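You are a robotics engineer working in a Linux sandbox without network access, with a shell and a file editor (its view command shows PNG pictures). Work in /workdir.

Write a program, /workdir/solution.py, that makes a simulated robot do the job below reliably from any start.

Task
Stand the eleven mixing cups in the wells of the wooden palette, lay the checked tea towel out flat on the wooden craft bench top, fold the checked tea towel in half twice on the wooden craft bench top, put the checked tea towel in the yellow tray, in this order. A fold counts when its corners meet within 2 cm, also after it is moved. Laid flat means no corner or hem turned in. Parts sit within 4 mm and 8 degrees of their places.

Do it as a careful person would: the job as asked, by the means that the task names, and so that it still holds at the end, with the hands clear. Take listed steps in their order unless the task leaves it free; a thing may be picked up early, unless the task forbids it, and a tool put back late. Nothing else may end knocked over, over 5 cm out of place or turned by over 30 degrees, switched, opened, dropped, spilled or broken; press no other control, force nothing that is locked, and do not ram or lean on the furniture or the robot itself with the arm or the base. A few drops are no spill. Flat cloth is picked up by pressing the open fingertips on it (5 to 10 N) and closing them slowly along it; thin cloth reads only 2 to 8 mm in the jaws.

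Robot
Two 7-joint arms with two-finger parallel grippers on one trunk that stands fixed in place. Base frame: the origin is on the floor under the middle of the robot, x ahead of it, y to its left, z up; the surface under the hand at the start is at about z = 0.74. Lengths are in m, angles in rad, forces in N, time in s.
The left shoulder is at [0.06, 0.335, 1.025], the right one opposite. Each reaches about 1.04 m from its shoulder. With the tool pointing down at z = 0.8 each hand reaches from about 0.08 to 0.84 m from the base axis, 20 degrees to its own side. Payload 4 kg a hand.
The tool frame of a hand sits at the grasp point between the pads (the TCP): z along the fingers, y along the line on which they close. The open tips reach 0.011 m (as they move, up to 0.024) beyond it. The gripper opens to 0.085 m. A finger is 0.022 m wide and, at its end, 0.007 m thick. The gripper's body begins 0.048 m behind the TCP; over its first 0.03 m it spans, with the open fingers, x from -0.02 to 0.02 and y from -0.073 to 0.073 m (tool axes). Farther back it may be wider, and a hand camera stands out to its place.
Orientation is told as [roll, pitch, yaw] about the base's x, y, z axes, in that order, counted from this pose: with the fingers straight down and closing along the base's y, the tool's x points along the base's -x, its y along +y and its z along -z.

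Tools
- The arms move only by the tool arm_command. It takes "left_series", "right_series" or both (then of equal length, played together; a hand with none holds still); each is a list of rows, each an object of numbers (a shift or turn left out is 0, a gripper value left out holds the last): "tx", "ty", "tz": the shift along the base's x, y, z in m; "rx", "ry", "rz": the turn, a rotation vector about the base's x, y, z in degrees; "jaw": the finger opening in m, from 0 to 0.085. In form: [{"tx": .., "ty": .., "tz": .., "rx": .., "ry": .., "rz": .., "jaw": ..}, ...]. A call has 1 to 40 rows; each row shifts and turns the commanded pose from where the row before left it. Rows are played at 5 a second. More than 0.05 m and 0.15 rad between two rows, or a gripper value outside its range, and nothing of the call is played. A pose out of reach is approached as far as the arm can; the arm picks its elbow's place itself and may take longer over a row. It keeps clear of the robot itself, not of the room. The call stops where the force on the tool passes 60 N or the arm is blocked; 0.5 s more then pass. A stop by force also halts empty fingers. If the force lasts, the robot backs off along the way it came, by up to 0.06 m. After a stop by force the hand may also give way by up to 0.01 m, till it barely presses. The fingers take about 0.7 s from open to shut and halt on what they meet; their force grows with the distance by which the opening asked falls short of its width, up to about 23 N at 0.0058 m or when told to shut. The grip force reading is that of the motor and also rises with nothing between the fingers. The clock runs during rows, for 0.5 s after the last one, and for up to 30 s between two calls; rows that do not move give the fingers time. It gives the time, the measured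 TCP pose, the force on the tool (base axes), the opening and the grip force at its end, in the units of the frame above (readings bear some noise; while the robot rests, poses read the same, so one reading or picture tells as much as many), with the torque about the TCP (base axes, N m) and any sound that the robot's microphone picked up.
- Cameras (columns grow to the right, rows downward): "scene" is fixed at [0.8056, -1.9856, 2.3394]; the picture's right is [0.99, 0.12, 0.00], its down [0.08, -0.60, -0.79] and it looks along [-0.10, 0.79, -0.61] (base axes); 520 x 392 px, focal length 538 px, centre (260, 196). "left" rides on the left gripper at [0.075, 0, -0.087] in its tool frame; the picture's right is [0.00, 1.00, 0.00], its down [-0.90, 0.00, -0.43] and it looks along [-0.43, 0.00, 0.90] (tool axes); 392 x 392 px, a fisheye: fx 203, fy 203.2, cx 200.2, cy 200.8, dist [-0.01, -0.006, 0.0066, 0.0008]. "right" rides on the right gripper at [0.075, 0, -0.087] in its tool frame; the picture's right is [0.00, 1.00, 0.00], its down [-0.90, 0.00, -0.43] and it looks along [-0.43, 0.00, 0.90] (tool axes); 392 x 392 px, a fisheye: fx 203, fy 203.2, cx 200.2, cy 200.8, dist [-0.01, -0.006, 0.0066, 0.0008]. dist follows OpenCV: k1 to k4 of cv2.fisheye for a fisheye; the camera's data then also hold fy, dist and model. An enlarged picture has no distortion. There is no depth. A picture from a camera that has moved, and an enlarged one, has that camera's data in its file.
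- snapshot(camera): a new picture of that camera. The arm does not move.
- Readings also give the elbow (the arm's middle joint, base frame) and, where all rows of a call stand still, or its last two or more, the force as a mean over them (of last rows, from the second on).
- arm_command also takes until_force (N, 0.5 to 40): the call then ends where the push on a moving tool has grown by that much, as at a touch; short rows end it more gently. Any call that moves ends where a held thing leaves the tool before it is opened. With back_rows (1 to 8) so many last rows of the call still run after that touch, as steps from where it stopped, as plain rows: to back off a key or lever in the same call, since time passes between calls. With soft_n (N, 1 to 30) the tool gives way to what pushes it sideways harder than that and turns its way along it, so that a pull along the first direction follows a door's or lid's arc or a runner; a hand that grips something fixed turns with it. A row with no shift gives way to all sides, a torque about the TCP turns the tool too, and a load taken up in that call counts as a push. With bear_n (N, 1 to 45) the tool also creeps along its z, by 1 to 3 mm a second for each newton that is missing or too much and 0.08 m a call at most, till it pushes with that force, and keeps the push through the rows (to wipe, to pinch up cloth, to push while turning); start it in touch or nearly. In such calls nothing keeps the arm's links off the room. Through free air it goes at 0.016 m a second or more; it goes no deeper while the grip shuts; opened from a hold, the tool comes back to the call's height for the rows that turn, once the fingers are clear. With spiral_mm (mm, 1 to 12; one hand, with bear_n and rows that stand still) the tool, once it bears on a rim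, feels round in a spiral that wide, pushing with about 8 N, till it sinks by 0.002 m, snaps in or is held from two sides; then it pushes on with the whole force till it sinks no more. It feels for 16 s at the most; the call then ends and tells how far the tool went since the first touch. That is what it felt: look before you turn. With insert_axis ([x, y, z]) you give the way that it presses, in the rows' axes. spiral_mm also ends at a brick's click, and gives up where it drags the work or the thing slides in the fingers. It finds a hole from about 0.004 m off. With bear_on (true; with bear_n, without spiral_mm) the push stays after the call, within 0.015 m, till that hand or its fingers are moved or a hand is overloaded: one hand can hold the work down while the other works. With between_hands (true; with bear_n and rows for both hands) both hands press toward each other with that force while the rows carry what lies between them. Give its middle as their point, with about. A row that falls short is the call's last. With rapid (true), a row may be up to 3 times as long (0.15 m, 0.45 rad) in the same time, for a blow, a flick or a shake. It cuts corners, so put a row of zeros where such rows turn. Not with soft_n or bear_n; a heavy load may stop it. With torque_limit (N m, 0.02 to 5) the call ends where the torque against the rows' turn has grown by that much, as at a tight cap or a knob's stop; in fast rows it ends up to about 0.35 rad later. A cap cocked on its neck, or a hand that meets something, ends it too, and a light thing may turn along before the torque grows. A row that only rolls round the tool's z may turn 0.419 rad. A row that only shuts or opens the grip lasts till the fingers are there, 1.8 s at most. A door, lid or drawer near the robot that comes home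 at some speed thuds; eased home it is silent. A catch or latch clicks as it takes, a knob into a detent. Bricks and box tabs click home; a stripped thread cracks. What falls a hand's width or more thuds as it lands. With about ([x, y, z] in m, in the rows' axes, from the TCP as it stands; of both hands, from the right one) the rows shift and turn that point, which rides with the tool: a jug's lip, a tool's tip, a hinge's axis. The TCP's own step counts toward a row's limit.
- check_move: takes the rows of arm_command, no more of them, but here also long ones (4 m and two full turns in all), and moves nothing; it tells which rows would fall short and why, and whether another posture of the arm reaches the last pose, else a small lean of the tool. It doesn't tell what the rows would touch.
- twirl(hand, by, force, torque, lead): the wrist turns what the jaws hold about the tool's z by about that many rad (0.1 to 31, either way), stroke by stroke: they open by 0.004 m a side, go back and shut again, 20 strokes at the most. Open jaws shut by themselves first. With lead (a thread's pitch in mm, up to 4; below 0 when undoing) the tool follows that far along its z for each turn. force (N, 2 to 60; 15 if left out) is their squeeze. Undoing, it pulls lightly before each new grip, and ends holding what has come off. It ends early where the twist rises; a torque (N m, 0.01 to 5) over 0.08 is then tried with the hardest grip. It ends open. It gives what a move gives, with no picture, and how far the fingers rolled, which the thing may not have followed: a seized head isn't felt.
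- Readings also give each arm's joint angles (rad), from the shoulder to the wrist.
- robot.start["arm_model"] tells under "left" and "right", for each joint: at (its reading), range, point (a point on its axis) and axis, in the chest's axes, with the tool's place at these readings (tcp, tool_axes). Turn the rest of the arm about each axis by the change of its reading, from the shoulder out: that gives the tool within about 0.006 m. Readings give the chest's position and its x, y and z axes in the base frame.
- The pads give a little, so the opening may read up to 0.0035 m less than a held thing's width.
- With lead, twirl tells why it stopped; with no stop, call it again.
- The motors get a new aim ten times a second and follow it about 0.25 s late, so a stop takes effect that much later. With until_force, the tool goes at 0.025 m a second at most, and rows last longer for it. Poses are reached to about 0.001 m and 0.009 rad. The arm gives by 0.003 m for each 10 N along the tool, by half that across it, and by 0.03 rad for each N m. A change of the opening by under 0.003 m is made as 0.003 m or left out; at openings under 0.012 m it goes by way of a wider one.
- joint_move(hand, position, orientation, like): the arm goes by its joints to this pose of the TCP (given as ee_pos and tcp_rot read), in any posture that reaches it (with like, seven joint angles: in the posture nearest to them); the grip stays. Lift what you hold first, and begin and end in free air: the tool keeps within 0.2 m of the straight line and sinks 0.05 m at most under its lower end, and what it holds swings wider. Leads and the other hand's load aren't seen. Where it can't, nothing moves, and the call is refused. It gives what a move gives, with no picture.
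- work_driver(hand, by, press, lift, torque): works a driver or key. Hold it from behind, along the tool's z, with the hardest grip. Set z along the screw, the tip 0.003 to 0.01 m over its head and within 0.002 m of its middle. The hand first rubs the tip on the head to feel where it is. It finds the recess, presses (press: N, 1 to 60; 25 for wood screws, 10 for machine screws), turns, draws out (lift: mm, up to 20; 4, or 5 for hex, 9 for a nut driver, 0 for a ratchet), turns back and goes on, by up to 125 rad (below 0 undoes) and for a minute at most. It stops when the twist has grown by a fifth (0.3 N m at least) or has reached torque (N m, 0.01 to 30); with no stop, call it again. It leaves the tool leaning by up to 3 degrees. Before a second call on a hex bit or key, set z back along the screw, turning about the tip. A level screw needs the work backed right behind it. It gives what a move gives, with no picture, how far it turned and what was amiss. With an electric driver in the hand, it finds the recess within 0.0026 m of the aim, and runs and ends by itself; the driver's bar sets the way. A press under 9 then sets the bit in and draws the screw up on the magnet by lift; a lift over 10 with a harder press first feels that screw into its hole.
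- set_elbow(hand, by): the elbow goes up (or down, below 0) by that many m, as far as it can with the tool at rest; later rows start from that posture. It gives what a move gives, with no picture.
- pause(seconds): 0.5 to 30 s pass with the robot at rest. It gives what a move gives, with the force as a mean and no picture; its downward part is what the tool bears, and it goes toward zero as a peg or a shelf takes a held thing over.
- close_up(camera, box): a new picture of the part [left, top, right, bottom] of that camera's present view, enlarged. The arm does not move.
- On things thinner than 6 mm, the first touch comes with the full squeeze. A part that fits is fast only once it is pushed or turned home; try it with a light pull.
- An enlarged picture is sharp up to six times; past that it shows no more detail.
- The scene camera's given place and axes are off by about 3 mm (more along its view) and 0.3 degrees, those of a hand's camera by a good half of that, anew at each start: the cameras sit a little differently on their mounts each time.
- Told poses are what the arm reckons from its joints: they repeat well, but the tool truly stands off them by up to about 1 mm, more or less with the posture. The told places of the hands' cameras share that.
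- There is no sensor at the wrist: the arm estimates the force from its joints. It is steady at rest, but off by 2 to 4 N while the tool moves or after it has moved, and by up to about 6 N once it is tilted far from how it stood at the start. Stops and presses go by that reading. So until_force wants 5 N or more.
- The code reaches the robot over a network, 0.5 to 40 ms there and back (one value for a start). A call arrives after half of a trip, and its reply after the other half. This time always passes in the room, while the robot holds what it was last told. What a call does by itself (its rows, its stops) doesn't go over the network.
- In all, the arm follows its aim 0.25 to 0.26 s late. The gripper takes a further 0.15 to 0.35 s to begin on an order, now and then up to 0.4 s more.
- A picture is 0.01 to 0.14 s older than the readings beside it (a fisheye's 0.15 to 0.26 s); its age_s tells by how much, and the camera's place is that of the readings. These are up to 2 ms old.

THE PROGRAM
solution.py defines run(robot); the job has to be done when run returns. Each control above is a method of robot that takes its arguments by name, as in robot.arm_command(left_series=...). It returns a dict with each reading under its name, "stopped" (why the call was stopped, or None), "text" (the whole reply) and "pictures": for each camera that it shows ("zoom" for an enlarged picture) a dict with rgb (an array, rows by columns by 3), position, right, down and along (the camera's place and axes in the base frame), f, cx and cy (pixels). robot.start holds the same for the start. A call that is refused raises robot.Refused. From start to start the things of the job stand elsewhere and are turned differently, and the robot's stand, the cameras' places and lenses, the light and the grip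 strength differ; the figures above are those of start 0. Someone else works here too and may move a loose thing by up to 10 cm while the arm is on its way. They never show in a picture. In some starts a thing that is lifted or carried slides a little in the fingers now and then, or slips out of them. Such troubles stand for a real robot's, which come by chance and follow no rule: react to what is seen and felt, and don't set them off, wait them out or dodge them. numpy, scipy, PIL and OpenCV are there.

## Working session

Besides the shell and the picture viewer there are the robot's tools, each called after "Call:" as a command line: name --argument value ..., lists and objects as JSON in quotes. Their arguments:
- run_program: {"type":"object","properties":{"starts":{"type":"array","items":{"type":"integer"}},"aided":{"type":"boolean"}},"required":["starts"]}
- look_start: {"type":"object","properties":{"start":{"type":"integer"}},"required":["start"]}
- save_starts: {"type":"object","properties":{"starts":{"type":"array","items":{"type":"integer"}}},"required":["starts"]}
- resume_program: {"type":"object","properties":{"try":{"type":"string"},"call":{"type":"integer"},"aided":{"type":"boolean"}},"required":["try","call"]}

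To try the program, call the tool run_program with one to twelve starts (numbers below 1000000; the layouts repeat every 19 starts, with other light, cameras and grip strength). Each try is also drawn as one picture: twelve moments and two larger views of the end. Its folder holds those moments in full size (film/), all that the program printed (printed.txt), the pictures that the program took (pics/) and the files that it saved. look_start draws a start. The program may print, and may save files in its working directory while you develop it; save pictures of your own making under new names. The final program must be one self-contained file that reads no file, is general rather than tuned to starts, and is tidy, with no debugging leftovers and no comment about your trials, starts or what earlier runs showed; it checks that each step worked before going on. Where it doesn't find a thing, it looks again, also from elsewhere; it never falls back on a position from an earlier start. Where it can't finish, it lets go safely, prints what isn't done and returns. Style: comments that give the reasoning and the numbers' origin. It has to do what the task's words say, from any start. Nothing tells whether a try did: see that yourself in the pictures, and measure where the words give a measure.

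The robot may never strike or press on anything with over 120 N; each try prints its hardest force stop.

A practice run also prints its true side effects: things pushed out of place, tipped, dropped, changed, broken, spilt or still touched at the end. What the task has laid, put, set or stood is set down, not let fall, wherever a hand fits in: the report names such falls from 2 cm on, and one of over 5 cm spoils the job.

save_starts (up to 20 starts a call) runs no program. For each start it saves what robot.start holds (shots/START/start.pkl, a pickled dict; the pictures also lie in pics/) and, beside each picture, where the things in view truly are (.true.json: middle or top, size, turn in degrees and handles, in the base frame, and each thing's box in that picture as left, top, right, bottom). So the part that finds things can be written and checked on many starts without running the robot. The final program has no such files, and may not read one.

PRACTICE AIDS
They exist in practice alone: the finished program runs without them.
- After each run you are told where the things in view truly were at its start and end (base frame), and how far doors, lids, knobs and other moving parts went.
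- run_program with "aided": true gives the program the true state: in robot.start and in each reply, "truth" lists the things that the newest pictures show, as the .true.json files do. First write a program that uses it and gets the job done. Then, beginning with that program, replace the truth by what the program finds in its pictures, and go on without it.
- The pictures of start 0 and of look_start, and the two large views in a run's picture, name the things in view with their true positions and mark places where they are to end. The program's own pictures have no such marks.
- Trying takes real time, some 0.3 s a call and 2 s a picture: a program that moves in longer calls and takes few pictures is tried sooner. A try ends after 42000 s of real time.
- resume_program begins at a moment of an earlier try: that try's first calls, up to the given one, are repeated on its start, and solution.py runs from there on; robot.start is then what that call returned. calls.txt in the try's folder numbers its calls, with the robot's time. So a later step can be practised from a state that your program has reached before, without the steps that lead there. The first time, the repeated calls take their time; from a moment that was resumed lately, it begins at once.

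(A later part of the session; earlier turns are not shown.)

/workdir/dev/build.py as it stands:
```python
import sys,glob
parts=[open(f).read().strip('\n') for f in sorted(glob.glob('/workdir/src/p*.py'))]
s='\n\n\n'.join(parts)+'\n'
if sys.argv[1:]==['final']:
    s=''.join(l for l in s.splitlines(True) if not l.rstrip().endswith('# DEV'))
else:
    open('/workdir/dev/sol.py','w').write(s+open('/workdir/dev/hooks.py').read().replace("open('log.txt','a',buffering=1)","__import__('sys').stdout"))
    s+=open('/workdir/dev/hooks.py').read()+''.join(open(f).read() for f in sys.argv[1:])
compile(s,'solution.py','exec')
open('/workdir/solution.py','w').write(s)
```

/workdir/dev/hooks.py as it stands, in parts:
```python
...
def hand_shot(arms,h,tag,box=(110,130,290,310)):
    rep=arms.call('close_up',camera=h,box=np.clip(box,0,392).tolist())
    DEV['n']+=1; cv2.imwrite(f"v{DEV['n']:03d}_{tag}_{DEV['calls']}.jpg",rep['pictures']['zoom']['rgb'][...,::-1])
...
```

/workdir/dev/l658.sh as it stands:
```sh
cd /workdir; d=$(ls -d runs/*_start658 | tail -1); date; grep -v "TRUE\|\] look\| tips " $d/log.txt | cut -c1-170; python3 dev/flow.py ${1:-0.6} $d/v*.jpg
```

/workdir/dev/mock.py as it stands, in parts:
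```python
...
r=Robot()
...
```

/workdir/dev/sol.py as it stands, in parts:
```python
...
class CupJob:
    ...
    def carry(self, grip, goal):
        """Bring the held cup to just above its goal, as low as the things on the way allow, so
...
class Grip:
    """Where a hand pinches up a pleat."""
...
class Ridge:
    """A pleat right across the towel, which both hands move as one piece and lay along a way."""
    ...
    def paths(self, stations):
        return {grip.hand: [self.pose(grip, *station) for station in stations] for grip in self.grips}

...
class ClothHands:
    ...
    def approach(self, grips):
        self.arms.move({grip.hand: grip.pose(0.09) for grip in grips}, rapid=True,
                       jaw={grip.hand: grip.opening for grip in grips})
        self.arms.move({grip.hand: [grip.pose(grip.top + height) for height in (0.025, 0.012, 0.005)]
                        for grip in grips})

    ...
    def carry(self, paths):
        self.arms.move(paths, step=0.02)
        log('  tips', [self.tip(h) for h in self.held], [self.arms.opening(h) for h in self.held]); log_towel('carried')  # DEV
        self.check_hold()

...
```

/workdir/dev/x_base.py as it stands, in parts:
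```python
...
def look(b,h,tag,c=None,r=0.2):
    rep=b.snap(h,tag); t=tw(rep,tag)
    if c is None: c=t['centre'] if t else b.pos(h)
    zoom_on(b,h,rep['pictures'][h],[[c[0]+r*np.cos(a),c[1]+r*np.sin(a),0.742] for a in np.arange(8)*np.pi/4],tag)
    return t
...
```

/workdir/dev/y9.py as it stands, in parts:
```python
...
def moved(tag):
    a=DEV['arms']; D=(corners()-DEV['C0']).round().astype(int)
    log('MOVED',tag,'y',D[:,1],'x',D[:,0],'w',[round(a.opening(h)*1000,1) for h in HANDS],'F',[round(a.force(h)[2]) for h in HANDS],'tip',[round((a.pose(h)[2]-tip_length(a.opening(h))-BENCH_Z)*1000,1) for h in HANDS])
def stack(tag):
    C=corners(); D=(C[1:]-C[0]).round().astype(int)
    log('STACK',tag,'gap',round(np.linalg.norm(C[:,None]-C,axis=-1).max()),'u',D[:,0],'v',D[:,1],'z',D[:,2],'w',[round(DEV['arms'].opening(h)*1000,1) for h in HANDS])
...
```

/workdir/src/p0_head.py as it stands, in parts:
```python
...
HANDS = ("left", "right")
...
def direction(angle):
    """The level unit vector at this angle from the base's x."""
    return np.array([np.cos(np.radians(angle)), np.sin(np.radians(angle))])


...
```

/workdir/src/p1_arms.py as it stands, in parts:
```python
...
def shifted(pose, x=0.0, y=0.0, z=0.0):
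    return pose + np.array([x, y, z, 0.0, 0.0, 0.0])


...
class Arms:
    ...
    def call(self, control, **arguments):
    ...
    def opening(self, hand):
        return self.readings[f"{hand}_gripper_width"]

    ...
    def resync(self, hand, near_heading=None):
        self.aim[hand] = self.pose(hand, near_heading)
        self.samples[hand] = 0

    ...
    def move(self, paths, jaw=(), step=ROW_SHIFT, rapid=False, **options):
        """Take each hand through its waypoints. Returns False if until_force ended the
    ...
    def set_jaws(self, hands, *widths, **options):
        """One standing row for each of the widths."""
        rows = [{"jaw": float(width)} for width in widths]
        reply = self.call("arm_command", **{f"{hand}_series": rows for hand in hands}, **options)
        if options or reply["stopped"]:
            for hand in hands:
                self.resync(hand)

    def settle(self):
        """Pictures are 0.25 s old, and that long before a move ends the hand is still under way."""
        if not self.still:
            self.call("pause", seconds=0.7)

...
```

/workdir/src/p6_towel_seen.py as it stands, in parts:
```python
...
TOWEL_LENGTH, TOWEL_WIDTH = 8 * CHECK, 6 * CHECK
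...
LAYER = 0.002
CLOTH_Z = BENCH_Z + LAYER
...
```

View /workdir/view/m.jpg

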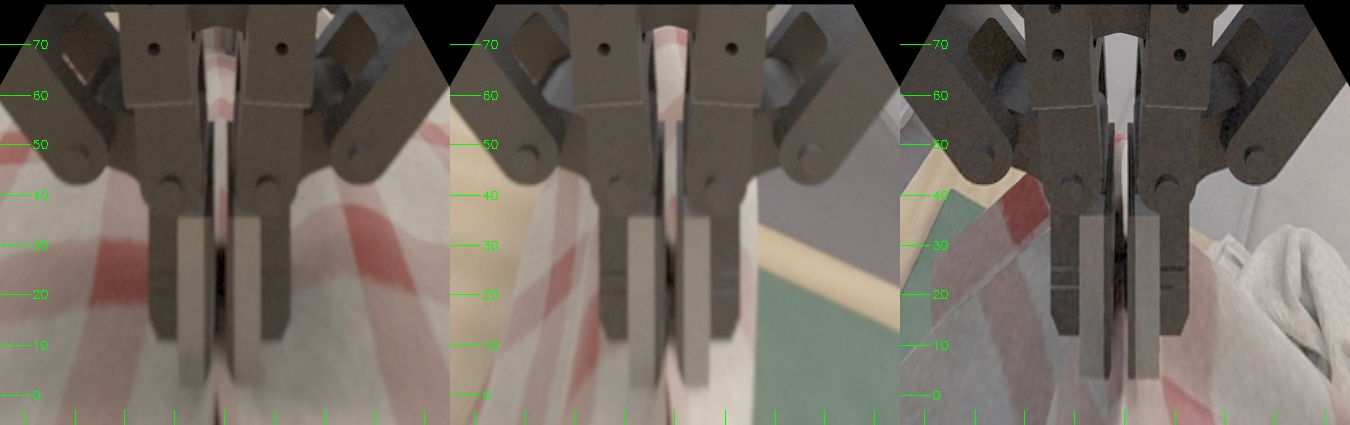

